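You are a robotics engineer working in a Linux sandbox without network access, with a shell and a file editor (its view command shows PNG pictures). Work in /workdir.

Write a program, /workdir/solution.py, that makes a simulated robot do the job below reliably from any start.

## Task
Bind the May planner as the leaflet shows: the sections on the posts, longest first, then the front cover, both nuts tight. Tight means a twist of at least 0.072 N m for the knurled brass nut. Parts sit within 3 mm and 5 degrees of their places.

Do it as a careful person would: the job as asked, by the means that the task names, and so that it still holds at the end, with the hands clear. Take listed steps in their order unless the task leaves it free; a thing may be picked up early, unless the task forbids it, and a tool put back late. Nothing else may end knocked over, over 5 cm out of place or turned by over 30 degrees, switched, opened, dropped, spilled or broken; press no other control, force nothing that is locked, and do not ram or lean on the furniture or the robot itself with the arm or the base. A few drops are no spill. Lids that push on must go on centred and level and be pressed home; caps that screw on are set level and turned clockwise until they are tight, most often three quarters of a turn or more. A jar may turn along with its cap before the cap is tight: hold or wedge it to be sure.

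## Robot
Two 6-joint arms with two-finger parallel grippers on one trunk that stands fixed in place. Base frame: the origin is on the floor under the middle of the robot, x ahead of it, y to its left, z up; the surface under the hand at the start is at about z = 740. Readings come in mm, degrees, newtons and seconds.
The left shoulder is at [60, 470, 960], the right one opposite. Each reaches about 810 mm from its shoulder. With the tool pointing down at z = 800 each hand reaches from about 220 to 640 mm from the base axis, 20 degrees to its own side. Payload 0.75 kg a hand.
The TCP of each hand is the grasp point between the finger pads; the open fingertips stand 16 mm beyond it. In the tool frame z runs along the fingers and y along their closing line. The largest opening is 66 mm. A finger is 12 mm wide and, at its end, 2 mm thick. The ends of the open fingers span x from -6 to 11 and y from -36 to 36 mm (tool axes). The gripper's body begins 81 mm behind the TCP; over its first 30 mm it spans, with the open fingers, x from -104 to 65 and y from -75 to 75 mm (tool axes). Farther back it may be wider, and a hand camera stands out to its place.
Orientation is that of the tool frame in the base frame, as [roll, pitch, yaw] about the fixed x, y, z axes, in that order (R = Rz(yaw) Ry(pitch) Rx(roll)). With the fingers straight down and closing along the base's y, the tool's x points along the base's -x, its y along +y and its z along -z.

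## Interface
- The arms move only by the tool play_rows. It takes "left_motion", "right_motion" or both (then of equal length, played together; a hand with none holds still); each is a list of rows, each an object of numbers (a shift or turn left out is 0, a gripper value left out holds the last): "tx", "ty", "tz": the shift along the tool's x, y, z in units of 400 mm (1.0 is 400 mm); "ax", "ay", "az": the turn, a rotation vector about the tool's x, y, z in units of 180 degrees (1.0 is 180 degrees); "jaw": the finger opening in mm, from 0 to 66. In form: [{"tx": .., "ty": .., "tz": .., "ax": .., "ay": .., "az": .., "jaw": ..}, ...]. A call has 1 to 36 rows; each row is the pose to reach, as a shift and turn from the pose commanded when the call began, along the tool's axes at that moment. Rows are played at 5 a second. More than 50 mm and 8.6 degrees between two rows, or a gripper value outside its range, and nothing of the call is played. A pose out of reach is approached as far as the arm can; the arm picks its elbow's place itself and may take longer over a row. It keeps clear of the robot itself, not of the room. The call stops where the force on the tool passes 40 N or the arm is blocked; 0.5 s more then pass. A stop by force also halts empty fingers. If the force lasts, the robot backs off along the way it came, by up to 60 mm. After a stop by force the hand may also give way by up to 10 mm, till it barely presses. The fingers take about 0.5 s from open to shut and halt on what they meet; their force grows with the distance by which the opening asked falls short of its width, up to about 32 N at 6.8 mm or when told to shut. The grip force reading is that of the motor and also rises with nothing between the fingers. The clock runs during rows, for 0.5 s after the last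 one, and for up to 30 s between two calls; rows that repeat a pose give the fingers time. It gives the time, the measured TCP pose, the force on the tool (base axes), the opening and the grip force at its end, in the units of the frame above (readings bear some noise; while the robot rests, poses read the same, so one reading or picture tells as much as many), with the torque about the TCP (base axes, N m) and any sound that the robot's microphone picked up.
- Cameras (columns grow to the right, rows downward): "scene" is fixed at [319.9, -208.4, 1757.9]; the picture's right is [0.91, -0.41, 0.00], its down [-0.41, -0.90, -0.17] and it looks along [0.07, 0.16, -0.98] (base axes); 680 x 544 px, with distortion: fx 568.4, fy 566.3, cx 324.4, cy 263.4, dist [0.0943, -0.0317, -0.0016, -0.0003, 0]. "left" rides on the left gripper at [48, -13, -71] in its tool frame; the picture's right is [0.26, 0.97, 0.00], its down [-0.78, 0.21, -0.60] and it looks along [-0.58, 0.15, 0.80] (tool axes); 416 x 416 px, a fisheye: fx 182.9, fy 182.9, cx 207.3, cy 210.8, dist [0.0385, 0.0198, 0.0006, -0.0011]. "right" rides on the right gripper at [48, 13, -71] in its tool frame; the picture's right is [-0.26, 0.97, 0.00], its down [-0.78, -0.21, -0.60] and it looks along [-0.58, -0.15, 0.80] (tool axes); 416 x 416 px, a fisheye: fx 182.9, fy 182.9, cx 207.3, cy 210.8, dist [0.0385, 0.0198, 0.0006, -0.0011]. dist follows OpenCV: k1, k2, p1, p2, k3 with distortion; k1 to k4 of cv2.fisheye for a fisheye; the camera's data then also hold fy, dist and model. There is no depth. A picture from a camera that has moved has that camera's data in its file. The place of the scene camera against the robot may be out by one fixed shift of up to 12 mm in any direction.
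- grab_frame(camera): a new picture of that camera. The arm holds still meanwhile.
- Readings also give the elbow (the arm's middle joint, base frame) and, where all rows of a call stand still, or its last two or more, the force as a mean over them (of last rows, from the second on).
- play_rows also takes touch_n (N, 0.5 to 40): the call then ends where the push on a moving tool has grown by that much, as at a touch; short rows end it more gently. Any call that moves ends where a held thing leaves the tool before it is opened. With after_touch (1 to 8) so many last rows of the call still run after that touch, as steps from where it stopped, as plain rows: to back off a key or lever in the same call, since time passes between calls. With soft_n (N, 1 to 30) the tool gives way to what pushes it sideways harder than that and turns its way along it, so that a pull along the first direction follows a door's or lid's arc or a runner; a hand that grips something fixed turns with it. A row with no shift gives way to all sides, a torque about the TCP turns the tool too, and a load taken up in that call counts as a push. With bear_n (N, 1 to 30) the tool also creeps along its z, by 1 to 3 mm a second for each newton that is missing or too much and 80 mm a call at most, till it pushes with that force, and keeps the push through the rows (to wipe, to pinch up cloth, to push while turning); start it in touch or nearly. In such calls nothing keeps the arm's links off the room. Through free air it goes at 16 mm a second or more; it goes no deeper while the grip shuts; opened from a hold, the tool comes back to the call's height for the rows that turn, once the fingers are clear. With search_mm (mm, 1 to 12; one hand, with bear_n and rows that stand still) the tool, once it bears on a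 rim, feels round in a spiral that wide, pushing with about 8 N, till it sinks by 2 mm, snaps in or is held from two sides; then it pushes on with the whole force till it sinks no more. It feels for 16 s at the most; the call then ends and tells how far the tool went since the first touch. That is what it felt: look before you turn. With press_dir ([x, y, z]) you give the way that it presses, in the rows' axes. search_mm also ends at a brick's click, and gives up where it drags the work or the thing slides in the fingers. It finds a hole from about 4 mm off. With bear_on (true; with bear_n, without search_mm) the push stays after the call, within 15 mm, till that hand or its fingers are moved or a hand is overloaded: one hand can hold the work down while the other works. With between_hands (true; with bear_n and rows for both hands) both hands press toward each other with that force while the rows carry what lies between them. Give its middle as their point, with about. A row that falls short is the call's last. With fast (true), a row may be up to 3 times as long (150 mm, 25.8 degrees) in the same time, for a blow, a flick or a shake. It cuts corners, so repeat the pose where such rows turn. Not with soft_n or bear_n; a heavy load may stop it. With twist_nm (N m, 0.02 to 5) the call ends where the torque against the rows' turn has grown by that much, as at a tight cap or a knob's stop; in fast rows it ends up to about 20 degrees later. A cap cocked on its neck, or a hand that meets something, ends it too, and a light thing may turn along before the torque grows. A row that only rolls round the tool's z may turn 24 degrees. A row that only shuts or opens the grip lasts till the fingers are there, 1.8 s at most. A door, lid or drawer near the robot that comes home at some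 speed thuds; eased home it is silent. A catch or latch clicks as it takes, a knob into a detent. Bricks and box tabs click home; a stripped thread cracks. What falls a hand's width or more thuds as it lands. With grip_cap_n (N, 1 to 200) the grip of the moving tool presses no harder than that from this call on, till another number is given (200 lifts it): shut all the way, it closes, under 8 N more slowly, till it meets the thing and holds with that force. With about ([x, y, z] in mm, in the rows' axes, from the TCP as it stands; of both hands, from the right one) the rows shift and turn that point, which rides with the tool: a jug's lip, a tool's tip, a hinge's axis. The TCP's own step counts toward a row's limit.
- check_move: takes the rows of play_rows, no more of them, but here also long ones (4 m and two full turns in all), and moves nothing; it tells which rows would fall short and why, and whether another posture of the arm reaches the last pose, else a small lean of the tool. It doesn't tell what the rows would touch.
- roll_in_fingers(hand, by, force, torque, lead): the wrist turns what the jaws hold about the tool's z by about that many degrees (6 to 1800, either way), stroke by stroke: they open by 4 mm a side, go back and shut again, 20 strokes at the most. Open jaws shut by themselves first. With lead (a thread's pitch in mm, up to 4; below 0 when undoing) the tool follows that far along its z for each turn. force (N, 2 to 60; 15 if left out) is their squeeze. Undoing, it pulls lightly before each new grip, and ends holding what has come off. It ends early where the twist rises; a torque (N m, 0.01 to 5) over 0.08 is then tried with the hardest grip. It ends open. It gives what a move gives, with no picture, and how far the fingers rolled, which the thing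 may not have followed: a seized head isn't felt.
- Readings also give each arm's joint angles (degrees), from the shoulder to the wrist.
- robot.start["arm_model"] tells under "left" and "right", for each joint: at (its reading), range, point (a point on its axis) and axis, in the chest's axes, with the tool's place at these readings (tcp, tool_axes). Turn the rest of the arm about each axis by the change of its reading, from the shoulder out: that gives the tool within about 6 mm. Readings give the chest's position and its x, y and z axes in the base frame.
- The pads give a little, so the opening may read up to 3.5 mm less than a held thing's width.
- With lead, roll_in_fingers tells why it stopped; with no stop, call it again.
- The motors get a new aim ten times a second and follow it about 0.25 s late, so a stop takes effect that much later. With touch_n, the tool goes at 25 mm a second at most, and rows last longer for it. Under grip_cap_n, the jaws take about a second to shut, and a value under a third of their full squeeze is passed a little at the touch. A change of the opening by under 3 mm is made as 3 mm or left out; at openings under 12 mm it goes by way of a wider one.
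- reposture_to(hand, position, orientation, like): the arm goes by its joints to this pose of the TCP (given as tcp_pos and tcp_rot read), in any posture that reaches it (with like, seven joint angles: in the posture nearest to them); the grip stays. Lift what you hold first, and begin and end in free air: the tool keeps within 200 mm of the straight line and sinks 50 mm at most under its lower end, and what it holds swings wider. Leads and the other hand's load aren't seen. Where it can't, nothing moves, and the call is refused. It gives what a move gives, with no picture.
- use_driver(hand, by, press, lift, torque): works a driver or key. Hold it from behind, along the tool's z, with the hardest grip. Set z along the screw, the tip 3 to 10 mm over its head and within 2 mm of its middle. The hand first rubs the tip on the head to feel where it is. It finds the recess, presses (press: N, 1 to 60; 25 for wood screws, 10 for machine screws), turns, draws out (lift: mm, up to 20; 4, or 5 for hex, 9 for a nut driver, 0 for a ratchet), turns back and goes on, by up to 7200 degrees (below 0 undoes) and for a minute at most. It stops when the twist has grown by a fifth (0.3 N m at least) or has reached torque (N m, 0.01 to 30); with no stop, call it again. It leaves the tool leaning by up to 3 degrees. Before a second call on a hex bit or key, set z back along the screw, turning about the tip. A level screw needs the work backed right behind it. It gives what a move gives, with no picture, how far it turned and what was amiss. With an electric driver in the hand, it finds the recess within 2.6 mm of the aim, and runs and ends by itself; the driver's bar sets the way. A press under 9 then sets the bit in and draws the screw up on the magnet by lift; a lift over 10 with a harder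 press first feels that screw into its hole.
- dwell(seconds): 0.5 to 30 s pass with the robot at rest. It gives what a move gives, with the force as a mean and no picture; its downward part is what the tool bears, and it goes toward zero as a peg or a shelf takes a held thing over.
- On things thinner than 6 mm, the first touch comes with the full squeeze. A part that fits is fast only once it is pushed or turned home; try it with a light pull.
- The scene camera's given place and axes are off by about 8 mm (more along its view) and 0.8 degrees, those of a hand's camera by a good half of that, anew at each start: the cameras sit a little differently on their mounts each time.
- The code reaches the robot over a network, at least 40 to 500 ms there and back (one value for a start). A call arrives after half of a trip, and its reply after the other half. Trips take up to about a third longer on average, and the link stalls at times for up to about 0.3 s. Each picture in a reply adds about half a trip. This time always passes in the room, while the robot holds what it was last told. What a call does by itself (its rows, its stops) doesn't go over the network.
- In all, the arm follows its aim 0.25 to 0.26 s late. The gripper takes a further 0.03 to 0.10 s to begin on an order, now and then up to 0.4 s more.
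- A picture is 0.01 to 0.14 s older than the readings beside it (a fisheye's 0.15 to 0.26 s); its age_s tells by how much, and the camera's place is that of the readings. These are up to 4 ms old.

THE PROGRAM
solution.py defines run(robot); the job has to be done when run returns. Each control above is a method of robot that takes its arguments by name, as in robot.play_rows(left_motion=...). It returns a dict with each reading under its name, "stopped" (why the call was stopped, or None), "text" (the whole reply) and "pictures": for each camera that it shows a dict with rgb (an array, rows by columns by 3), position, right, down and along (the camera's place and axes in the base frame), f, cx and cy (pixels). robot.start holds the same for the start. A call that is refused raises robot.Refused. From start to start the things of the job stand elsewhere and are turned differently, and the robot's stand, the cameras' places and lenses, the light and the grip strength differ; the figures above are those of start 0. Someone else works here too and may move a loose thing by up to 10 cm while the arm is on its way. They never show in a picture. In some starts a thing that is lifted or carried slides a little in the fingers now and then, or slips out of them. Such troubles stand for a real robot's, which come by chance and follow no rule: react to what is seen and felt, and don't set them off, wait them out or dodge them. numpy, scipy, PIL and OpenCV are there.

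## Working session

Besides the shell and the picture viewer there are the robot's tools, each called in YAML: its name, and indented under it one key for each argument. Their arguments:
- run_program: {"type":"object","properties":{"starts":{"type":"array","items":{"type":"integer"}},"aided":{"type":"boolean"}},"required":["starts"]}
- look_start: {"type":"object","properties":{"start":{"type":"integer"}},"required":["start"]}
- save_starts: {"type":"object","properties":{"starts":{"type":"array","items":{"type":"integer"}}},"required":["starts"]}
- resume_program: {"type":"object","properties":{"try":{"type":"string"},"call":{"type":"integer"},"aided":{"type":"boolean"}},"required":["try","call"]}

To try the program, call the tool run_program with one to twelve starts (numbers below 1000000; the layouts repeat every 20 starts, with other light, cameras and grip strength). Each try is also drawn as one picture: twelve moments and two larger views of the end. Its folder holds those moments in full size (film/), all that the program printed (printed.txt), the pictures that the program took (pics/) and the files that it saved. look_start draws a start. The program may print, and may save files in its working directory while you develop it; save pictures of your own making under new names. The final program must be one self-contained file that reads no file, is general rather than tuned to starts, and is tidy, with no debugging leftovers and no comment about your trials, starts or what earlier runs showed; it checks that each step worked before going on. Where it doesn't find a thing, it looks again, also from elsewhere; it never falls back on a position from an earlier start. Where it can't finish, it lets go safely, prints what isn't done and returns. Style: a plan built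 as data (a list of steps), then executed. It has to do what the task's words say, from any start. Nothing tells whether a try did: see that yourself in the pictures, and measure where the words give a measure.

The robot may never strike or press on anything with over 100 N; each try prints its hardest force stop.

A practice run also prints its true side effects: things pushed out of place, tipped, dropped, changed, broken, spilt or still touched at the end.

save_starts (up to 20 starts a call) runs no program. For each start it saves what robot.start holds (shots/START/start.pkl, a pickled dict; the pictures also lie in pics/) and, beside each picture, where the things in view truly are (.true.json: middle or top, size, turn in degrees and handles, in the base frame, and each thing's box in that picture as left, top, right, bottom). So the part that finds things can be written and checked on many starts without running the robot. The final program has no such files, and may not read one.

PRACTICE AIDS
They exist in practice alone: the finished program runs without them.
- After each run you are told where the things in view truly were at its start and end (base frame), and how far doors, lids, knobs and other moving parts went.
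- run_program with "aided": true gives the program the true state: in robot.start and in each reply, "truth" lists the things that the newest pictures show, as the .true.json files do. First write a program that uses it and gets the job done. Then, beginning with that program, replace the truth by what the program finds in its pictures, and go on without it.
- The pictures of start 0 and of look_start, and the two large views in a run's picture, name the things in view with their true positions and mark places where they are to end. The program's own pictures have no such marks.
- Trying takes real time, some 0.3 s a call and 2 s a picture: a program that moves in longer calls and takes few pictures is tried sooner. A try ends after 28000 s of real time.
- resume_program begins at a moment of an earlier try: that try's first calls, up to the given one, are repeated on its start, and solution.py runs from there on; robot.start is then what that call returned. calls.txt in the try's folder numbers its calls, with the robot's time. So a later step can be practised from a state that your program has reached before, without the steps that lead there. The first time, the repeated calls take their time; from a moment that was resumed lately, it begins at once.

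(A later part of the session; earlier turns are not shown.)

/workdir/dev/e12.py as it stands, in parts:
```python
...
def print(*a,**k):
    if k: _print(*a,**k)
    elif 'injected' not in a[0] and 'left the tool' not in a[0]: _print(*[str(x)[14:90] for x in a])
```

run_program:
  starts: [100,101,102,103,104,105,106,107,108,109,110,111]

```text
start 100: the program ran to its end; ended at 1350 s after 776 calls; force stops 0; side effects: none; picture: runs/031_start100/film.png
truly, at the start (base frame, mm): blue planner section middle [398.0, 230.0, 760.0], turned -90.0 degrees; purple planner section middle [313.0, -280.0, 760.0], turned -90.0 degrees; orange planner section middle [483.0, -280.0, 760.0], turned -90.0 degrees; yellow planner section middle [568.0, 230.0, 760.0], turned -90.0 degrees; green planner section middle [313.0, 230.0, 760.0], turned -90.0 degrees; red planner section middle [567.0, -280.0, 760.0], turned -90.0 degrees; pink planner section middle [397.0, -280.0, 760.0], turned -90.0 degrees; planner front cover middle [482.0, 230.0, 759.0], turned -90.0 degrees; knurled brass nut middle [380.0, 15.0, 755.0], turned 90.0 degrees; knurled brass nut middle [380.0, -65.0, 755.0], turned 90.0 degrees; binding board middle [440.0, -25.0, 752.0], turned -90.0 degrees; planner back board middle [490.0, -25.0, 781.0], turned -90.0 degrees
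truly, at the end (base frame, mm): blue planner section middle [487.0, -23.0, 766.0], turned -90.0 degrees; purple planner section middle [487.0, -17.0, 770.0], turned -90.0 degrees; orange planner section middle [487.0, -11.0, 774.0], turned -90.0 degrees; yellow planner section middle [487.0, -5.0, 778.0], turned -90.0 degrees; green planner section middle [487.0, 1.0, 782.0], turned -90.0 degrees; red planner section middle [487.0, 7.0, 786.0], turned -90.0 degrees; pink planner section middle [487.0, 13.0, 790.0], turned -90.0 degrees; planner front cover middle [487.0, 20.0, 793.0], turned -91.0 degrees; knurled brass nut middle [505.0, 61.0, 801.0], turned 66.0 degrees; knurled brass nut middle [505.0, -13.0, 801.0], turned 61.0 degrees; planner back board middle [487.0, -25.0, 781.0], turned -90.0 degrees; binding board middle [437.0, -25.0, 752.0], turned -90.0 degrees; ink pad block middle [560.0, 722.0, 752.0], turned -90.0 degrees
The planner is bound.

start 101: the program ran to its end; ended at 1367 s after 825 calls; force stops 0; side effects: none; picture: runs/031_start101/film.png
truly, at the start (base frame, mm): blue planner section middle [448.0, 230.0, 760.0], turned -90.0 degrees; purple planner section middle [363.0, -280.0, 760.0], turned -90.0 degrees; orange planner section middle [533.0, -280.0, 760.0], turned -90.0 degrees; yellow planner section middle [618.0, 230.0, 760.0], turned -90.0 degrees; green planner section middle [363.0, 230.0, 760.0], turned -90.0 degrees; red planner section middle [618.0, -280.0, 760.0], turned -90.0 degrees; pink planner section middle [448.0, -280.0, 760.0], turned -90.0 degrees; planner front cover middle [532.0, 230.0, 759.0], turned -90.0 degrees; knurled brass nut middle [440.0, 91.0, 755.0],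 turned 33.0 degrees; knurled brass nut middle [430.0, -65.0, 755.0], turned 90.0 degrees; binding board middle [490.0, -25.0, 752.0], turned -90.0 degrees; planner back board middle [540.0, -25.0, 781.0], turned -90.0 degrees
truly, at the end (base frame, mm): blue planner section middle [533.0, -22.0, 766.0], turned -91.0 degrees; purple planner section middle [533.0, -16.0, 770.0], turned -91.0 degrees; orange planner section middle [533.0, -10.0, 774.0], turned -91.0 degrees; yellow planner section middle [534.0, -4.0, 778.0], turned -91.0 degrees; green planner section middle [534.0, 2.0, 782.0], turned -91.0 degrees; red planner section middle [534.0, 8.0, 786.0], turned -91.0 degrees; pink planner section middle [534.0, 14.0, 790.0], turned -91.0 degrees; planner front cover middle [533.0, 20.0, 793.0], turned -91.0 degrees; knurled brass nut middle [552.0, 61.0, 801.0], turned -4.0 degrees; knurled brass nut middle [551.0, -13.0, 801.0], turned 55.0 degrees; planner back board middle [533.0, -25.0, 781.0], turned -91.0 degrees; binding board middle [483.0, -25.0, 752.0], turned -91.0 degrees; ink pad block middle [610.0, 722.0, 752.0], turned -90.0 degrees
Trying to put the purple section on the posts: stopped in row 6 (right hand): the held thing left the tool; the commanded pose is now the measured one
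The planner is bound.

start 102: the program ran to its end; ended at 1408 s after 871 calls; force stops 0; side effects: none; picture: runs/031_start102/film.png
truly, at the start (base frame, mm): blue planner section middle [498.0, 230.0, 760.0], turned -90.0 degrees; purple planner section middle [413.0, -280.0, 760.0], turned -90.0 degrees; orange planner section middle [583.0, -280.0, 760.0], turned -90.0 degrees; yellow planner section middle [668.0, 230.0, 760.0], turned -90.0 degrees; green planner section middle [413.0, 230.0, 760.0], turned -90.0 degrees; red planner section middle [667.0, -280.0, 760.0], turned -90.0 degrees; pink planner section middle [497.0, -280.0, 760.0], turned -90.0 degrees; planner front cover middle [582.0, 230.0, 759.0], turned -90.0 degrees; knurled brass nut middle [480.0, 15.0, 755.0], turned 90.0 degrees; knurled brass nut middle [480.0, -65.0, 755.0], turned 90.0 degrees; binding board middle [540.0, -25.0, 752.0], turned -90.0 degrees; planner back board middle [590.0, -25.0, 781.0], turned -90.0 degrees
truly, at the end (base frame, mm): blue planner section middle [566.0, -23.0, 766.0], turned -92.0 degrees; purple planner section middle [566.0, -17.0, 770.0], turned -92.0 degrees; orange planner section middle [567.0, -11.0, 774.0], turned -92.0 degrees; yellow planner section middle [567.0, -6.0, 778.0], turned -92.0 degrees; green planner section middle [567.0, 0.0, 782.0], turned -92.0 degrees; red planner section middle [567.0, 7.0, 786.0], turned -92.0 degrees; pink planner section middle [567.0, 13.0, 790.0], turned -92.0 degrees; planner front cover middle [568.0, 19.0, 793.0], turned -92.0 degrees; knurled brass nut middle [587.0, 60.0, 801.0], turned 60.0 degrees; knurled brass nut middle [585.0, -14.0, 801.0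], turned 58.0 degrees; planner back board middle [567.0, -25.0, 781.0], turned -92.0 degrees; binding board middle [517.0, -24.0, 752.0], turned -92.0 degrees; ink pad block middle [660.0, 722.0, 752.0], turned -90.0 degrees
Trying to screw the first nut tight: the fingers don't get round the nut
Trying to screw the second nut tight: stopped in row 2 (left hand): the held thing left the tool; the commanded pose is now the measured one
The planner is bound.

start 103: the program ran to its end; ended at 1604 s after 684 calls; force stops 0; side effects: none; picture: runs/031_start103/film.png
truly, at the start (base frame, mm): blue planner section middle [448.0, 230.0, 760.0], turned -90.0 degrees; purple planner section middle [363.0, -280.0, 760.0], turned -90.0 degrees; orange planner section middle [533.0, -280.0, 760.0], turned -90.0 degrees; yellow planner section middle [618.0, 230.0, 760.0], turned -90.0 degrees; green planner section middle [363.0, 230.0, 760.0], turned -90.0 degrees; red planner section middle [618.0, -280.0, 760.0], turned -90.0 degrees; pink planner section middle [448.0, -280.0, 760.0], turned -90.0 degrees; planner front cover middle [532.0, 230.0, 759.0], turned -90.0 degrees; knurled brass nut middle [431.0, 42.0, 755.0], turned -111.0 degrees; knurled brass nut middle [444.0, -56.0, 755.0], turned -104.0 degrees; binding board middle [490.0, -25.0, 752.0], turned -90.0 degrees; planner back board middle [540.0, -25.0, 781.0], turned -90.0 degrees
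truly, at the end (base frame, mm): blue planner section middle [458.0, -39.0, 766.0], turned -90.0 degrees; purple planner section middle [459.0, -33.0, 770.0], turned -90.0 degrees; orange planner section middle [458.0, -27.0, 774.0], turned -90.0 degrees; yellow planner section middle [458.0, -21.0, 778.0], turned -90.0 degrees; green planner section middle [458.0, -14.0, 782.0], turned -90.0 degrees; red planner section middle [458.0, -9.0, 786.0], turned -90.0 degrees; pink planner section middle [383.0, -56.0, 758.0], turned -78.0 degrees; planner front cover middle [451.0, 215.0, 759.0], turned -90.0 degrees; knurled brass nut middle [348.0, 26.0, 755.0], turned -111.0 degrees; knurled brass nut middle [362.0, -72.0, 755.0], turned -104.0 degrees; planner back board middle [458.0, -40.0, 781.0], turned -90.0 degrees; binding board middle [408.0, -40.0, 752.0], turned -90.0 degrees
Trying to put the pink section on the posts: stopped in row 18 (right hand): the held thing left the tool; the commanded pose is now the measured one
Trying to put the pink section on the posts: the pink section isn't to be seen
Trying to put the pink section on the posts: the pink section isn't to be seen
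Trying to put the pink section on the posts: the pink section isn't to be seen
Trying to put the pink section on the posts: the pink section isn't to be seen
Trying to put the pink section on the posts: the pink section isn't to be seen
Trying to put the pink section on the posts: the pink section isn't to be seen
Trying to put the pink section on the posts: the pink section isn't to be seen
Not done: put the pink section on the posts; put the front cover on the posts; bring the posts within upright reach; screw the first nut tight; screw the second nut tight; slide the board back to its place

start 104: the program ran to its end; ended at 1645 s after 888 calls; force stops 0; side effects: none; picture: runs/031_start104/film.png
truly, at the start (base frame, mm): blue planner section middle [398.0, 230.0, 760.0], turned -90.0 degrees; purple planner section middle [313.0, -280.0, 760.0], turned -90.0 degrees; orange planner section middle [483.0, -280.0, 760.0], turned -90.0 degrees; yellow planner section middle [568.0, 230.0, 760.0], turned -90.0 degrees; green planner section middle [313.0, 230.0, 760.0], turned -90.0 degrees; red planner section middle [568.0, -280.0, 760.0], turned -90.0 degrees; pink planner section middle [398.0, -280.0, 760.0], turned -90.0 degrees; planner front cover middle [482.0, 230.0, 759.0], turned -90.0 degrees; knurled brass nut middle [387.0, 75.0, 755.0], turned 42.0 degrees; knurled brass nut middle [398.0, -73.0, 755.0], turned 161.0 degrees; binding board middle [440.0, -25.0, 752.0], turned -90.0 degrees; planner back board middle [490.0, -25.0, 781.0], turned -90.0 degrees
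truly, at the end (base frame, mm): blue planner section middle [492.0, -32.0, 767.0], turned -88.0 degrees; purple planner section middle [492.0, -26.0, 771.0], turned -88.0 degrees; orange planner section middle [492.0, -20.0, 775.0], turned -88.0 degrees; yellow planner section middle [491.0, -14.0, 779.0], turned -88.0 degrees; green planner section middle [491.0, -8.0, 783.0], turned -88.0 degrees; red planner section middle [491.0, -2.0, 787.0], turned -88.0 degrees; pink planner section middle [490.0, 4.0, 791.0], turned -88.0 degrees; planner front cover middle [490.0, 10.0, 794.0], turned -88.0 degrees; knurled brass nut middle [506.0, 52.0, 801.0], turned 33.0 degrees; knurled brass nut middle [509.0, -22.0, 802.0], turned -93.0 degrees; planner back board middle [492.0, -34.0, 783.0], turned -88.0 degrees; binding board middle [438.0, -26.0, 752.0], turned -90.0 degrees; ink pad block middle [560.0, 722.0, 752.0], turned -90.0 degrees
The planner is bound.

start 105: the program ran to its end; ended at 1604 s after 952 calls; force stops 0; side effects: none; picture: runs/031_start105/film.png
truly, at the start (base frame, mm): blue planner section middle [497.0, 230.0, 760.0], turned -90.0 degrees; purple planner section middle [413.0, -280.0, 760.0], turned -90.0 degrees; orange planner section middle [583.0, -280.0, 760.0], turned -90.0 degrees; yellow planner section middle [667.0, 230.0, 760.0], turned -90.0 degrees; green planner section middle [412.0, 230.0, 760.0], turned -90.0 degrees; red planner section middle [668.0, -280.0, 760.0], turned -90.0 degrees; pink planner section middle [498.0, -280.0, 760.0], turned -90.0 degrees; planner front cover middle [582.0, 230.0, 759.0], turned -90.0 degrees; knurled brass nut middle [480.0, 15.0, 755.0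], turned 90.0 degrees; knurled brass nut middle [494.0, -59.0, 755.0], turned 49.0 degrees; binding board middle [540.0, -25.0, 752.0], turned -90.0 degrees; planner back board middle [590.0, -25.0, 781.0], turned -90.0 degrees
truly, at the end (base frame, mm): blue planner section middle [568.0, -22.0, 766.0], turned -91.0 degrees; purple planner section middle [568.0, -15.0, 770.0], turned -91.0 degrees; orange planner section middle [569.0, -9.0, 774.0], turned -91.0 degrees; yellow planner section middle [569.0, -4.0, 778.0], turned -91.0 degrees; green planner section middle [569.0, 2.0, 782.0], turned -91.0 degrees; red planner section middle [569.0, 8.0, 786.0], turned -91.0 degrees; pink planner section middle [569.0, 14.0, 790.0], turned -91.0 degrees; planner front cover middle [569.0, 21.0, 793.0], turned -91.0 degrees; knurled brass nut middle [588.0, 62.0, 801.0], turned 67.0 degrees; planner back board middle [568.0, -24.0, 781.0], turned -91.0 degrees; binding board middle [519.0, -23.0, 752.0], turned -91.0 degrees; ink pad block middle [660.0, 722.0, 752.0], turned -90.0 degrees
Trying to put the green section on the posts: stopped in row 15 (left hand): the held thing left the tool; the commanded pose is now the measured one
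Trying to slide the board back to its place: the board won't slide to its place
Trying to slide the board back to its place: the board won't slide to its place
The planner is bound.

start 106: the program ran to its end; ended at 1505 s after 816 calls; force stops 0; side effects: none; picture: runs/031_start106/film.png
truly, at the start (base frame, mm): blue planner section middle [398.0, 230.0, 760.0], turned -90.0 degrees; purple planner section middle [313.0, -280.0, 760.0], turned -90.0 degrees; orange planner section middle [483.0, -280.0, 760.0], turned -90.0 degrees; yellow planner section middle [568.0, 230.0, 760.0], turned -90.0 degrees; green planner section middle [313.0, 230.0, 760.0], turned -90.0 degrees; red planner section middle [568.0, -280.0, 760.0], turned -90.0 degrees; pink planner section middle [397.0, -280.0, 760.0], turned -90.0 degrees; planner front cover middle [482.0, 230.0, 759.0], turned -90.0 degrees; knurled brass nut middle [384.0, 100.0, 755.0], turned -88.0 degrees; knurled brass nut middle [380.0, -65.0, 755.0], turned 90.0 degrees; binding board middle [440.0, -25.0, 752.0], turned -90.0 degrees; planner back board middle [490.0, -25.0, 781.0], turned -90.0 degrees
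truly, at the end (base frame, mm): blue planner section middle [488.0, -23.0, 766.0], turned -90.0 degrees; purple planner section middle [488.0, -17.0, 770.0], turned -90.0 degrees; orange planner section middle [488.0, -11.0, 774.0], turned -90.0 degrees; yellow planner section middle [488.0, -5.0, 778.0], turned -90.0 degrees; green planner section middle [488.0, 1.0, 782.0], turned -90.0 degrees; red planner section middle [488.0, 7.0, 786.0], turned -90.0 degrees; pink planner section middle [488.0, 14.0, 790.0], turned -90.0 degrees; planner front cover middle [488.0, 20.0, 793.0], turned -90.0 degrees; knurled brass nut middle [506.0, 61.0, 801.0], turned -115.0 degrees; knurled brass nut middle [506.0, -13.0, 801.0], turned 52.0 degrees; planner back board middle [488.0, -25.0, 781.0], turned -90.0 degrees; binding board middle [438.0, -24.0, 752.0], turned -90.0 degrees; ink pad block middle [560.0, 722.0, 752.0], turned -90.0 degrees
Trying to screw the second nut tight: stopped in row 12 (left hand): the held thing left the tool; the commanded pose is now the measured one
The planner is bound.

start 107: the program ran to its end; ended at 1654 s after 793 calls; force stops 0; side effects: none; picture: runs/031_start107/film.png
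truly, at the start (base frame, mm): blue planner section middle [448.0, 180.0, 760.0], turned -90.0 degrees; purple planner section middle [363.0, -330.0, 760.0], turned -90.0 degrees; orange planner section middle [533.0, -330.0, 760.0], turned -90.0 degrees; yellow planner section middle [618.0, 180.0, 760.0], turned -90.0 degrees; green planner section middle [363.0, 180.0, 760.0], turned -90.0 degrees; red planner section middle [618.0, -330.0, 760.0], turned -90.0 degrees; pink planner section middle [448.0, -330.0, 760.0], turned -90.0 degrees; planner front cover middle [532.0, 180.0, 759.0], turned -90.0 degrees; knurled brass nut middle [447.0, 49.0, 755.0], turned -145.0 degrees; knurled brass nut middle [430.0, -115.0, 755.0], turned 90.0 degrees; binding board middle [490.0, -75.0, 752.0], turned -90.0 degrees; planner back board middle [540.0, -75.0, 781.0], turned -90.0 degrees
truly, at the end (base frame, mm): blue planner section middle [527.0, -74.0, 766.0], turned -91.0 degrees; purple planner section middle [527.0, -68.0, 770.0], turned -91.0 degrees; orange planner section middle [528.0, -62.0, 774.0], turned -91.0 degrees; yellow planner section middle [527.0, -57.0, 778.0], turned -91.0 degrees; green planner section middle [528.0, -51.0, 782.0], turned -91.0 degrees; red planner section middle [527.0, -44.0, 786.0], turned -91.0 degrees; pink planner section middle [527.0, -38.0, 790.0], turned -91.0 degrees; planner front cover middle [527.0, -32.0, 793.0], turned -92.0 degrees; knurled brass nut middle [546.0, 9.0, 801.0], turned 172.0 degrees; knurled brass nut middle [545.0, -65.0, 801.0], turned 50.0 degrees; planner back board middle [527.0, -76.0, 781.0], turned -91.0 degrees; binding board middle [477.0, -76.0, 752.0], turned -91.0 degrees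; ink pad block middle [610.0, 672.0, 752.0], turned -90.0 degrees
The planner is bound.

start 108: the program ran to its end; ended at 1517 s after 767 calls; force stops 0; side effects: none; picture: runs/031_start108/film.png
truly, at the start (base frame, mm): blue planner section middle [398.0, 230.0, 760.0], turned -90.0 degrees; purple planner section middle [313.0, -280.0, 760.0], turned -90.0 degrees; orange planner section middle [483.0, -280.0, 760.0], turned -90.0 degrees; yellow planner section middle [568.0, 230.0, 760.0], turned -90.0 degrees; green planner section middle [313.0, 230.0, 760.0], turned -90.0 degrees; red planner section middle [567.0, -280.0, 760.0], turned -90.0 degrees; pink planner section middle [397.0, -280.0, 760.0], turned -90.0 degrees; planner front cover middle [482.0, 230.0, 759.0], turned -90.0 degrees; knurled brass nut middle [380.0, 15.0, 755.0], turned 90.0 degrees; knurled brass nut middle [380.0, -65.0, 755.0], turned 90.0 degrees; binding board middle [440.0, -25.0, 752.0], turned -90.0 degrees; planner back board middle [490.0, -25.0, 781.0], turned -90.0 degrees
truly, at the end (base frame, mm): blue planner section middle [488.0, -23.0, 766.0], turned -90.0 degrees; purple planner section middle [489.0, -17.0, 770.0], turned -90.0 degrees; orange planner section middle [489.0, -11.0, 774.0], turned -90.0 degrees; yellow planner section middle [489.0, -5.0, 778.0], turned -90.0 degrees; green planner section middle [489.0, 1.0, 782.0], turned -90.0 degrees; red planner section middle [488.0, 7.0, 786.0], turned -90.0 degrees; pink planner section middle [488.0, 13.0, 790.0], turned -90.0 degrees; planner front cover middle [488.0, 19.0, 793.0], turned -90.0 degrees; knurled brass nut middle [506.0, 61.0, 801.0],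 turned 55.0 degrees; knurled brass nut middle [506.0, -13.0, 801.0], turned 58.0 degrees; planner back board middle [488.0, -25.0, 781.0], turned -90.0 degrees; binding board middle [438.0, -26.0, 752.0], turned -90.0 degrees; ink pad block middle [560.0, 722.0, 752.0], turned -90.0 degrees
The planner is bound.

start 109: the program ran to its end; ended at 1378 s after 767 calls; force stops 0; side effects: none; picture: runs/031_start109/film.png
truly, at the start (base frame, mm): blue planner section middle [397.0, 230.0, 760.0], turned -90.0 degrees; purple planner section middle [313.0, -280.0, 760.0], turned -90.0 degrees; orange planner section middle [483.0, -280.0, 760.0], turned -90.0 degrees; yellow planner section middle [567.0, 230.0, 760.0], turned -90.0 degrees; green planner section middle [312.0, 230.0, 760.0], turned -90.0 degrees; red planner section middle [568.0, -280.0, 760.0], turned -90.0 degrees; pink planner section middle [398.0, -280.0, 760.0], turned -90.0 degrees; planner front cover middle [482.0, 230.0, 759.0], turned -90.0 degrees; knurled brass nut middle [379.0, 38.0, 755.0], turned -128.0 degrees; knurled brass nut middle [380.0, -65.0, 755.0], turned 90.0 degrees; binding board middle [440.0, -25.0, 752.0], turned -90.0 degrees; planner back board middle [490.0, -25.0, 781.0], turned -90.0 degrees
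truly, at the end (base frame, mm): blue planner section middle [487.0, -21.0, 766.0], turned -90.0 degrees; purple planner section middle [487.0, -15.0, 770.0], turned -90.0 degrees; orange planner section middle [487.0, -9.0, 774.0], turned -90.0 degrees; yellow planner section middle [487.0, -3.0, 778.0], turned -90.0 degrees; green planner section middle [487.0, 3.0, 782.0], turned -90.0 degrees; red planner section middle [487.0, 9.0, 786.0], turned -90.0 degrees; pink planner section middle [486.0, 15.0, 790.0], turned -90.0 degrees; planner front cover middle [486.0, 22.0, 793.0], turned -90.0 degrees; knurled brass nut middle [505.0, 63.0, 801.0], turned -158.0 degrees; knurled brass nut middle [505.0, -11.0, 801.0], turned 54.0 degrees; planner back board middle [487.0, -23.0, 781.0], turned -90.0 degrees; binding board middle [437.0, -23.0, 752.0], turned -90.0 degrees; ink pad block middle [560.0, 722.0, 752.0], turned -90.0 degrees
The planner is bound.

start 110: the program ran to its end; ended at 1315 s after 750 calls; force stops 0; side effects: none; picture: runs/031_start110/film.png
truly, at the start (base frame, mm): blue planner section middle [398.0, 230.0, 760.0], turned -90.0 degrees; purple planner section middle [313.0, -280.0, 760.0], turned -90.0 degrees; orange planner section middle [483.0, -280.0, 760.0], turned -90.0 degrees; yellow planner section middle [568.0, 230.0, 760.0], turned -90.0 degrees; green planner section middle [313.0, 230.0, 760.0], turned -90.0 degrees; red planner section middle [568.0, -280.0, 760.0], turned -90.0 degrees; pink planner section middle [398.0, -280.0, 760.0], turned -90.0 degrees; planner front cover middle [482.0, 230.0, 759.0], turned -90.0 degrees; knurled brass nut middle [379.0, 45.0, 755.0],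 turned 102.0 degrees; knurled brass nut middle [395.0, -46.0, 755.0], turned 171.0 degrees; binding board middle [440.0, -25.0, 752.0], turned -90.0 degrees; planner back board middle [490.0, -25.0, 781.0], turned -90.0 degrees
truly, at the end (base frame, mm): blue planner section middle [488.0, -21.0, 766.0], turned -90.0 degrees; purple planner section middle [487.0, -16.0, 770.0], turned -90.0 degrees; orange planner section middle [488.0, -10.0, 774.0], turned -90.0 degrees; yellow planner section middle [488.0, -4.0, 778.0], turned -90.0 degrees; green planner section middle [488.0, 2.0, 782.0], turned -90.0 degrees; red planner section middle [488.0, 8.0, 786.0], turned -90.0 degrees; pink planner section middle [487.0, 15.0, 790.0], turned -90.0 degrees; planner front cover middle [487.0, 21.0, 793.0], turned -90.0 degrees; knurled brass nut middle [505.0, 62.0, 801.0], turned 75.0 degrees; knurled brass nut middle [505.0, -12.0, 801.0], turned 140.0 degrees; planner back board middle [487.0, -24.0, 781.0], turned -90.0 degrees; binding board middle [438.0, -24.0, 752.0], turned -90.0 degrees; ink pad block middle [560.0, 722.0, 752.0], turned -90.0 degrees
The planner is bound.

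start 111: the program ran to its end; ended at 1491 s after 775 calls; force stops 0; side effects: none; picture: runs/031_start111/film.png
truly, at the start (base frame, mm): blue planner section middle [398.0, 230.0, 760.0], turned -90.0 degrees; purple planner section middle [313.0, -280.0, 760.0], turned -90.0 degrees; orange planner section middle [483.0, -280.0, 760.0], turned -90.0 degrees; yellow planner section middle [568.0, 230.0, 760.0], turned -90.0 degrees; green planner section middle [313.0, 230.0, 760.0], turned -90.0 degrees; red planner section middle [568.0, -280.0, 760.0], turned -90.0 degrees; pink planner section middle [398.0, -280.0, 760.0], turned -90.0 degrees; planner front cover middle [482.0, 230.0, 759.0], turned -90.0 degrees; knurled brass nut middle [380.0, 15.0, 755.0], turned 90.0 degrees; knurled brass nut middle [397.0, -71.0, 755.0], turned -48.0 degrees; binding board middle [440.0, -25.0, 752.0], turned -90.0 degrees; planner back board middle [490.0, -25.0, 781.0], turned -90.0 degrees
truly, at the end (base frame, mm): blue planner section middle [488.0, -23.0, 766.0], turned -90.0 degrees; purple planner section middle [488.0, -17.0, 770.0], turned -90.0 degrees; orange planner section middle [488.0, -11.0, 774.0], turned -90.0 degrees; yellow planner section middle [488.0, -5.0, 778.0], turned -90.0 degrees; green planner section middle [488.0, 1.0, 782.0], turned -90.0 degrees; red planner section middle [487.0, 7.0, 786.0], turned -90.0 degrees; pink planner section middle [487.0, 13.0, 790.0], turned -90.0 degrees; planner front cover middle [487.0, 19.0, 793.0], turned -90.0 degrees; knurled brass nut middle [506.0, 60.0, 801.0], turned 62.0 degrees; planner back board middle [488.0, -26.0, 781.0], turned -90.0 degrees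; binding board middle [438.0, -26.0, 752.0], turned -90.0 degrees; ink pad block middle [560.0, 722.0, 752.0], turned -90.0 degrees
Trying to put the yellow section on the posts: stopped in row 9 (left hand): the held thing left the tool; the commanded pose is now the measured one
Trying to put the green section on the posts: stopped in row 6 (left hand): the held thing left the tool; the commanded pose is now the measured one
The planner is bound.
```

```bash
cd /workdir && ls runs/031_start105 runs/031_start105/film | head -40; for s in 102 104 105 111; do echo == $s; grep -E "step screw|SETBACK| set |stroke|tight|loose" runs/031_start$s/dbg.txt | sed -E 's/([0-9]\.[0-9]{1})[0-9]+/\1/g; s/ +/ /g' | grep -vE "^\[[0-9/]+\] (loose)" | cut -c1-110 | grep -vE "stroke" ; done
```

```text
runs/031_start105:
calls.txt
dbg.txt
film
film.png
log.pkl
pics
printed.txt
snap_0.pkl
snap_111.pkl
snap_13.pkl
snap_165.pkl
snap_212.pkl
snap_253.pkl
snap_321.pkl
snap_368.pkl
snap_4.pkl
snap_410.pkl
snap_459.pkl
snap_480.pkl
snap_61.pkl
snap_643.pkl
snap_805.pkl
snap_952.pkl
solution.py

runs/031_start105/film:
00_0s.png
01_51s.png
02_102s.png
03_151s.png
04_237s.png
05_366s.png
06_564s.png
07_733s.png
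08_910s.png
09_1064s.png
10_1310s.png
11_1604s.png
== 102
[445/88] step screw the first nut tight
[483/95] set 1.4 0
[503/95] SETBACK the fingers don't get round the nut
[644/99] tight [0.0 0.0 0.0 0.0 0.0 0.0 0.0] [ 0.0 -0. 0.0 0.0 0.0 -0.0 0.0 -0. 0.0 0.0 0.0 0.0 0.0 0.0 0.0 0.
[650/99] step screw the second nut tight
[686/106] set 1.5 0
[703/106] SETBACK stopped in row 2 (left hand): the held thing left the tool; the commanded pose is now the me
[840/110] tight [0.0 0.0 0.0 0.0 0.0 0.0 0.0] [ 0. 0.0 0.0 -0.0 0.0 0.0 0.0 0.0 -0. 0.0 0.0 0.0 -0.0 0.0 0.0 0
== 104
[429/82] step screw the first nut tight
[465/89] set 2.3 0
[571/89] tight [ 0.0 0.0 -0.0 0.0 0.0 -0. 0.0] [0.0 0.0 0.0 0.0 0.0 0.0 0.0 0.0 0.0 0. 0.0 0.0 0.0 0.0 0.0 0.0
[576/89] step screw the second nut tight
[609/96] set 1.0 0
[862/96] tight [ 0.0 -0. 0.0 0.0 0.0 0.0 0.0] [ 0.0 0. 0.0 0. 0.0 0.0 0.0 0.0 -0.0 0.0 0.0 0.0 0.0 0.0 0.0 0.0
== 105
[266/49] SETBACK stopped in row 15 (left hand): the held thing left the tool; the commanded pose is now the me
[480/91] step screw the first nut tight
[515/98] set 2.1 0
[637/98] tight [0.0 0.0 0. 0.0 0. 0.0 0.0] [ 0.0 0.0 -0.0 0.0 0.0 0.0 -0.0 0.0 0.0 -0.0 -0.0 0.0 0.0 -0.0 0.0 
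[643/98] step screw the second nut tight
[680/105] set 2.1 0
[799/105] tight [0. 0.0 0.0 0.0 0.0 0.0 0.0] [ 0.0 0.0 -0.0 0.0 -0.0 -0. 0.0 0.0 -0.0 0.0 0. 0.0 -0.0 -0.0 -0.
[866/111] SETBACK the board won't slide to its place
[927/119] SETBACK the board won't slide to its place
== 111
[186/39] SETBACK stopped in row 9 (left hand): the held thing left the tool; the commanded pose is now the mea
[252/50] SETBACK stopped in row 6 (left hand): the held thing left the tool; the commanded pose is now the mea
[443/88] step screw the first nut tight
[478/95] set 2.0 0
[591/95] tight [0.0 0.0 0.0 0.0 0.0 0.0 0. ] [ 0.0 -0.0 0. 0. 0.0 -0.0 0.0 0.0 0.0 0.0 0. 0.0 0.0 0.0 0.0 0. 0
[599/95] step screw the second nut tight
[635/102] set 2.1 0
[746/102] tight [0.0 0.0 0.0 0.0 0. 0.0 0.0] [ 0.0 0.0 -0.0 0.0 0.0 -0. 0.0 0.0 0.0 0.0 0.0 0.0 0.0 0.0 0.0 0.
```

View /workdir/runs/031_start111/film.png

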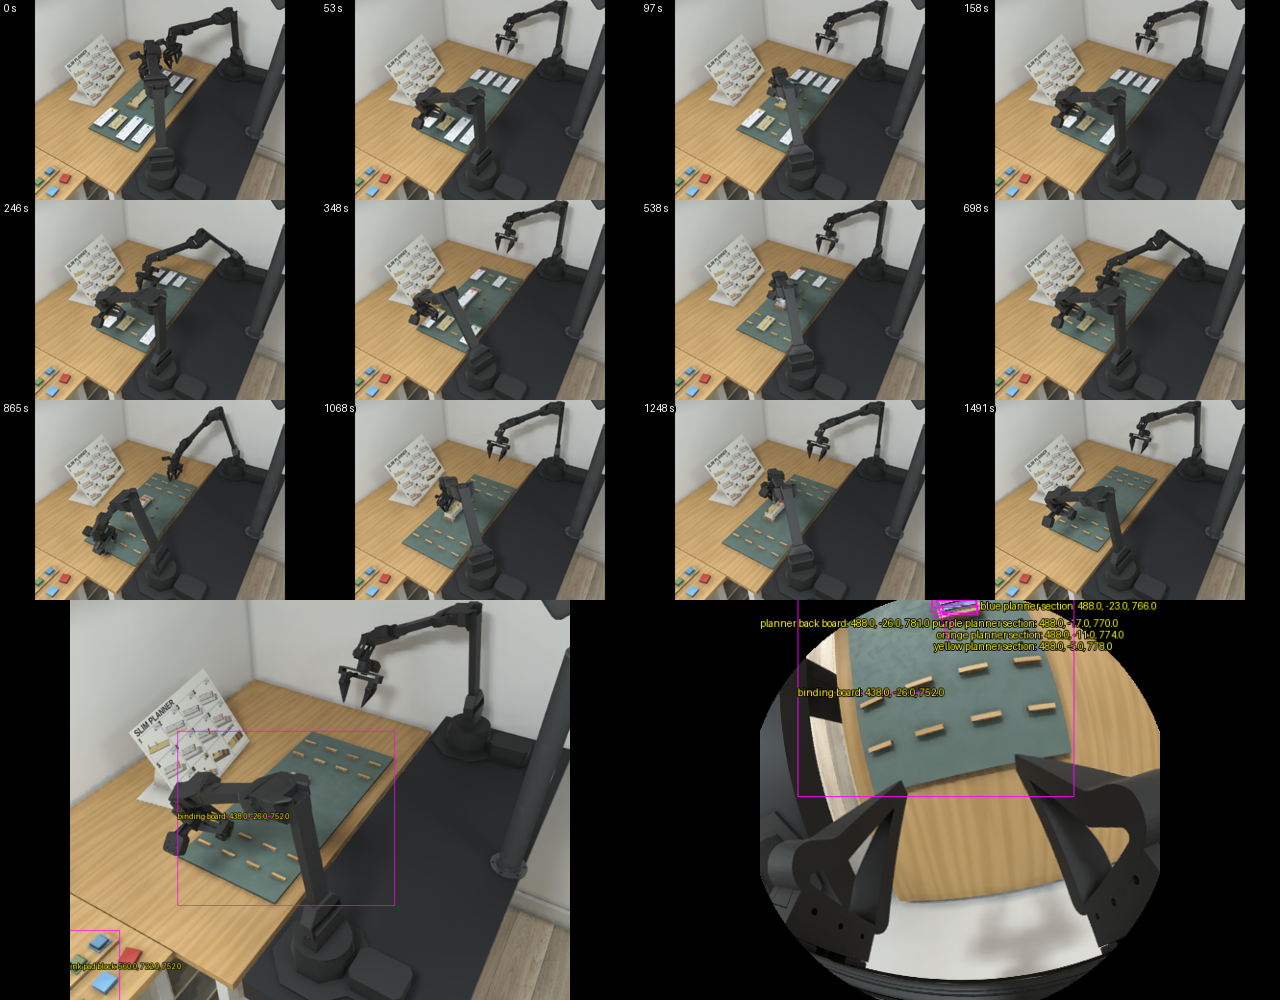

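```bash
cd /workdir && sed -n '/step screw the first/,/step slide/p' runs/031_start104/dbg.txt | grep -E "step|set|stroke|centre|tight|loose" | python -c "
import sys,re
for l in sys.stdin:
    l=re.sub(r' +',' ',l.strip()); l=re.sub(r'(\d\.\d\d)\d+',r'\1',l)
    if ' loose ' in l or ' tight [' in l:
        m=re.findall(r'\[([^\]]*)\]',l); tw=m[2].split(); print(l[:14],len(tw),'tw',' '.join(tw[-14:]),'jaw',m[3][-40:],m[4:])
    else: print(l[:120])
"
```

```text
[429/82] step screw the first nut tight
[465/89] set 2.33 0
[467/89] stroke 170.20 14.3 0.07 [-5.1 2.4 10.5] [74.76 85.51 59.04] [-1.01 0.55]
[470/89] centre [-0.4 -0.5 -6.8] [ 1.6 -1.2 -0.9]
[471/89] centre [-0.4 -0.5 -7. ] [-0.4 -1. -0.3]
[472/89] centre [ 0.2 -0.9 -6.8] [ 3.1 -1.3 -1.1]
[473/89] centre [-1.3 -0. -6.4] [ 1.6 -1.4 -1.5]
[474/89] centre [ 0.9 -1.4 -1.3] [ 2.3 -1.8 -0.6]
[475/89] centre [ 0.5 -1. -1.2] [ 2.5 -2.8 0. ]
[478/89] stroke 440.20 14.3 0.03 [-2.6 0.1 1.4] [71.62 86.06 53.15] [-0.38 0.46]
[481/89] centre [ 3. -1.1 -0.5] [ 1.9 -1.1 -0.1]
[482/89] centre [ 1.9 -0.8 -0.2] [ 0. -0.6 -0.7]
[483/89] centre [-0.2 1.3 0.2] [ 1.4 -0.6 -1. ]
[486/89] stroke 710.20 14.3 0.02 [-1. 0.8 4.6] [68.44 85.87 54.45] [-1.01 0.55]
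[489/89] centre [4.4 0.3 2.5] [ 0.7 -1.2 -1. ]
[490/89] centre [1.2 2.1 2.4] [-0.1 -0.4 -0.4]
[491/89] centre [0.8 0.4 2.5] [-0.5 0.3 -1.3]
[494/89] stroke 980.20 13.9 0.06 [ 1.4 -0.6 7.7] [69.5 85.97 56.85] [-1.49 -0.17]
[497/89] centre [-0.1 -0.3 4.4] [-0.3 -0.1 -0.5]
[498/89] centre [ 0.7 -1.3 3.6] [ 1.3 -0.9 -0.4]
[499/89] centre [-1.1 -0.1 3.4] [-1.5 0.7 -0.1]
[500/89] centre [-0.7 -0.4 3.4] [0.1 0.8 1.1]
[501/89] centre [-1.5 0.4 -1.2] [-1.3 1.6 -0.4]
[502/89] centre [-1.5 0.2 -2. ] [-2.9 1.6 0.6]
[503/89] centre [-1.6 0.3 -2.8] [-2.7 2. -0.5]
[504/89] centre [-0.3 0.8 -2.8] [-0.9 0.8 -0.6]
[505/89] centre [ 0.7 0.5 -2.8] [ 0.9 -0.1 -0.4]
[506/89] centre [ 1.1 -0.1 -2.1] [ 2.7 -1.1 0.1]
[509/89] stroke 1250.20 14.3 0.03 [0.7 0.2 5.5] [68.12 86.29 51.06] [-1.77 0.28]
[512/89] centre [ 1. -1.2 -0.2] [-0.2 -0.7 -0.3]
[513/89] centre [ 0.5 -0.6 -0.1] [ 0.1 0. -1.1]
[516/89] stroke 1520.20 14.3 0.00 [-0.1 -0.5 1.3] [67.75 86.27 52.06] [-1.66 0.21]
[519/89] centre [ 1.4 -1.3 1.2] [ 0.8 -1.7 -0.1]
[520/89] centre [ 0.6 -0.2 1.3] [ 0.3 -1. 0.2]
[523/89] stroke 1790.20 14.3 0.05 [ 1.3 -1.8 6.2] [68.27 86.7 52.75] [-1.58 0.32]
[526/89] centre [ 0.9 -0.9 2.9] [ 0.3 0.4 -0.8]
[527/89] centre [-0.4 -0.8 2.9] [-0.8 0.5 0. ]
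[528/89] centre [-0.1 -0.9 2.9] [-0.9 1. -0.3]
[529/89] centre [-0.8 -0.5 1.5] [-2.5 1. 0.2]
[532/89] stroke 2060.20 14.3 -0.00 [-0.1 0.7 8. ] [68.3 86.58 50.96] [-1.83 0.59]
[535/89] centre [-1.3 0.7 -1.6] [-0.5 0.2 0.7]
[536/89] centre [-1. 0.5 -1.1] [-3.2 1.5 -0.2]
[571/89] tight 26 tw 0.04 0.03 0.03 0.04 0.02 0.06 0.05 0.02 0.06 0.07 0.09 0.12 0.16 0.17 jaw 14.7, 14.7, 14.7, 14.7, 14.7, 14.7, 14.7 ['67.68 86.49 49.36', '-1.6 1.4 8.6']
[576/89] step screw the second nut tight
[609/96] set 1.07 0
[612/96] stroke 176.96 14.3 0.10 [-2.9 2.8 8.4] [77.14 11.84 60.68] [0.42 1.53]
[615/96] centre [-1. -0.2 -7. ] [-2.5 0. 0. ]
[616/96] centre [-1.6 -0.9 -6.8] [ 0.7 -1. -1.4]
[617/96] centre [-1.7 -0.6 -7.4] [ 1.3 -2.9 0.2]
[618/96] centre [-2.2 0.2 -7.2] [ 0. -0.2 -1.3]
[619/96] centre [-1.8 0.5 -6.4] [ 1.2 -1.6 -1.3]
[620/96] centre [-1.8 -1.2 -2.4] [ 2. -1.6 -1.6]
[621/96] centre [-0.9 -2.1 -0.9] [ 0.5 -1.8 -1.1]
[622/96] centre [-0.4 -2. -0.5] [ 2.2 -3.1 -0.9]
[623/96] centre [-0.6 -0.4 -0.3] [ 0.5 -1.9 -2.1]
[626/96] stroke 446.96 14.5 0.06 [-5.1 3.1 1.8] [72.88 11.71 55.05] [1.61 1.98]
[629/96] centre [6.9 1.3 4.6] [ 0.2 0.2 -0.6]
[630/96] centre [5.9 0.1 2.7] [ 1. -1.9 -0.1]
[631/96] centre [4.7 0.6 2.8] [-2.4 0.8 -1.6]
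[632/96] centre [5.2 0.3 5.2] [-4.5 3.9 0.8]
[633/96] centre [ 6.2 -0.7 4. ] [-0.6 -0.1 0.4]
[634/96] centre [ 3.5 0.4 -0.6] [-3.4 2.4 1.7]
[635/96] centre [ 2.8 0.7 -0.5] [-2.1 2. -0.2]
[636/96] centre [ 0.1 1.4 -2.3] [-3.8 2.9 -0.1]
[639/96] stroke 716.96 14.5 0.04 [-2.8 1.9 7.4] [69.6 10.4 49.94] [0.62 1.64]
[642/96] centre [ 3.3 3. -6.2] [ 0.1 0.5 -0.9]
[643/96] centre [ 3.6 3.1 -5.5] [ 1.9 0. -0.3]
[644/96] centre [ 3.5 3.7 -3.6] [-0.6 0.1 -0.4]
[645/96] centre [ 5.1 2.3 -4.2] [ 2.6 -2. -0.2]
[646/96] centre [ 5.1 2. -0.8] [ 3.1 -2.3 -1.6]
[647/96] centre [ 2.5 1.2 -0.2] [ 0.7 -0.4 -0.4]
[648/96] centre [-0. -0.5 -0.8] [ 1.7 -2.4 -1.2]
[651/96] stroke 986.96 14.3 0.03 [-1.1 -0.9 -0.1] [69.22 11.01 53.33] [-0.36 0.98]
[654/96] centre [-0.8 -0. 1.1] [-0.2 0.9 -0.7]
[657/96] stroke 1256.96 14.3 0.03 [-0.5 1. 1. ] [68.91 10.88 55.33] [-0.05 0.89]
[660/96] centre [ 1.4 -1.9 4.6] [ 1.6 -1.1 -0.6]
[661/96] centre [ 0.9 -1.4 4.8] [-0.6 1.1 0.4]
[662/96] centre [ 1.1 -0.5 4.7] [-0.3 0.6 0. ]
[663/96] centre [ 0.6 -0.3 4.6] [-1.9 2.1 0.5]
[664/96] centre [ 0.7 -0.5 3. ] [-1.7 1.4 1.2]
[665/96] centre [ 0. 0.5 -0.1] [-2. 2. 1.]
[668/96] stroke 1526.96 14.5 0.07 [ 0.4 -0.8 11.2] [69.16 11.26 50.04] [-0.57 1.16]
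[671/96] centre [-0.8 -0.8 -2.5] [0. 0.1 0.3]
[672/96] centre [-0.4 -1.1 -2.8] [ 2.5 -1.5 0.4]
[673/96] centre [-1.9 0.2 -2.7] [-1.2 1. 0.3]
[674/96] centre [-1.6 0.3 -2.4] [0. 0.6 0.4]
[675/96] centre [ 0.3 -1. -3.4] [ 3. -3.5 -0.4]
[676/96] centre [-1. 0.5 -3.2] [ 0.2 -0.8 -1.8]
[677/96] centre [ 0.8 -0.3 -0.1] [ 1.7 -1.8 -1.2]
[680/96] stroke 1796.96 14.3 0.02 [-0.9 0.6 -0.5] [69.97 11.65 52.64] [-0.16 1.09]
[683/96] centre [ 1.2 -1.7 2.7] [ 2. -1.5 -1.3]
[684/96] centre [ 0.6 -0.9 3.3] [ 1.3 0. -1.2]
[685/96] centre [ 0.7 -1. 1.5] [ 2.1 -2.4 -0.7]
[688/96] stroke 2066.96 14.3 0.02 [-0.9 -0.2 2.7] [69.61 11.37 51.84] [-0.37 1.18]
[691/96] centre [ 1.1 -1.3 4.4] [-1.9 1.8 -0.2]
[692/96] centre [ 2.8 -2.6 4.1] [ 0.7 -1.6 0.5]
[693/96] centre [ 0.6 -0.4 1. ] [-2.4 2.3 0.2]Traceback (most recent call last):
  File "<string>", line 6, in <module>
    m=re.findall(r'\[([^\]]*)\]',l); tw=m[2].split(); print(l[:14],len(tw),'tw',' '.join(tw[-14:]),'jaw',m[3][-40:],m[4:])
                                        ~^^^
IndexError: list index out of range
```

```bash
cd /workdir && sed -n '/step screw the first/,/step slide/p' runs/031_start102/dbg.txt | grep -B12 -A3 SETBACK | sed -E 's/ +/ /g; s/([0-9]\.[0-9]{2})[0-9]+/\1/g' | cut -c1-130; cat dev/calls.py
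```

```text
[488/95] centre [-3.9 0.1 -6.1] [-1.3 -0.6 -0.7]
[489/95] centre [-3.8 0.1 -6. ] [-0.2 -0.8 -0.5]
[490/95] centre [-3.7 0.1 -5.9] [ 0.5 -0.7 0. ]
[491/95] centre [-3.4 0. -5.8] [ 1.7 -1.7 -1.4]
[492/95] centre [-3.8 0.3 -4.6] [ 2. -1.1 -1. ]
[493/95] centre [-3.9 0.3 -2.1] [ 0.3 -0.6 -2.4]
[494/95] centre [-0.8 -1.4 -1. ] [ 2. -2.1 -0.8]
[495/95] centre [-0.7 -1.5 -0.8] [ 0.8 -1.9 -1.5]
[496/95] centre [ 0.3 -1.5 -0.4] [ 0.4 -2.3 -2.1]
[497/95] centre [-0.8 -0.5 0. ] [ 0.4 -1.4 -1.1]
[500/95] stroke 438.98 14.2 0.02 [-2. 0.6 1.7] [75.42 86.34 55.79] [0.84 0.31]
[503/95] centre [18. 24. 5.2] [0.2 7.1 1.2]
[503/95] SETBACK the fingers don't get round the nut
[512/97] track left 114/144 0.11 at [ 2. 381. 175.] inn [-1.1 -6. -0.1 -0. -0.1 0.5] sig [0.6 0.4 0.3]
[512/97] track right 122/139 0.15 at [ -2. -371. 177.] inn [ 4.7 -5.8 1.1 0. -0.2 0.5] sig [0.6 0.3 0.3]
[512/97] board [397. 77.9 748.8 0. 0. -0.5]
--
[686/106] set 1.51 0
[688/106] stroke 175.22 15.0 0.06 [-3.4 1.4 10.3] [77.04 11.67 60.38] [-0.68 0.18]
[691/106] centre [-3.2 -0.5 -6.4] [ 0.3 1. -0.6]
[692/106] centre [-2.3 -0.5 -6.1] [-1. 0.4 -0.9]
[693/106] centre [-2.6 0.1 -4.3] [-2. 1.6 -0.4]
[694/106] centre [-2.1 -0.6 -3.4] [-1.6 2. -0.9]
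[695/106] centre [-1.6 -0.6 -3.2] [ 0.3 -0.7 -1.2]
[696/106] centre [-1.1 -1.2 -3. ] [ 1.8 -3.6 -1.4]
[697/106] centre [-1.8 -1. -2.8] [ 1.3 -1.3 -1.9]
[698/106] centre [-1.7 -0.9 0.1] [-0.8 -0.1 -1.2]
[699/106] centre [-0.7 -1.2 0.6] [ 0.1 -1.3 -1.7]
[702/106] stroke 445.22 13.5 0.03 [-1.4 -0.6 2.1] [79.06 11.68 60.7 ] [ 0.9 -0.69]
[703/106] SETBACK stopped in row 2 (left hand): the held thing left the tool; the commanded pose is now the measured one
[713/108] track left 110/141 0.09 at [ 0. 380. 174.] inn [ 0.5 -8. 0.1 -0. 0. 0.4] sig [0.6 0.5 0.3]
[713/108] track right 119/136 0.18 at [ 0. -374. 176.] inn [ 6. -8.1 0.1 -0. 0.1 0.4] sig [0.6 0.3 0.3]
[713/108] board [397. 77.9 748.8 0. 0. -0.5]
import pickle,sys,numpy as np
np.set_printoptions(precision=2,suppress=True,linewidth=200)
L=pickle.load(open(f'/workdir/runs/{sys.argv[1]}/log.pkl','rb')); a,b=int(sys.argv[2]),int(sys.argv[3]); side=sys.argv[4] if len(sys.argv)>4 else 'left'
for i in range(a,min(b+1,len(L))):
    n,kw,r=L[i]
    m=kw.get(side+'_motion')
    s=''
    if m:
        l=m[-1]; s=f"n{len(m)} t{np.array([l['tx'],l['ty'],l['tz']])*400} a{np.array([l['ax'],l['ay'],l['az']])*180} jaw{l.get('jaw','')}"
    o={k:v for k,v in kw.items() if not k.endswith('motion')}
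    if side+'_tcp_pos' in r: print(i,n[:4],s,o if n=='play_rows' and o else '','->',r[side+'_tcp_pos'],r[side+'_tcp_rot'],'F',r[side+'_force'],'T',r[side+'_wrist_torque'][2],'w',r[side+'_gripper_width'],(r['stopped'] or '')[:90])
    else: print(i,n)
```

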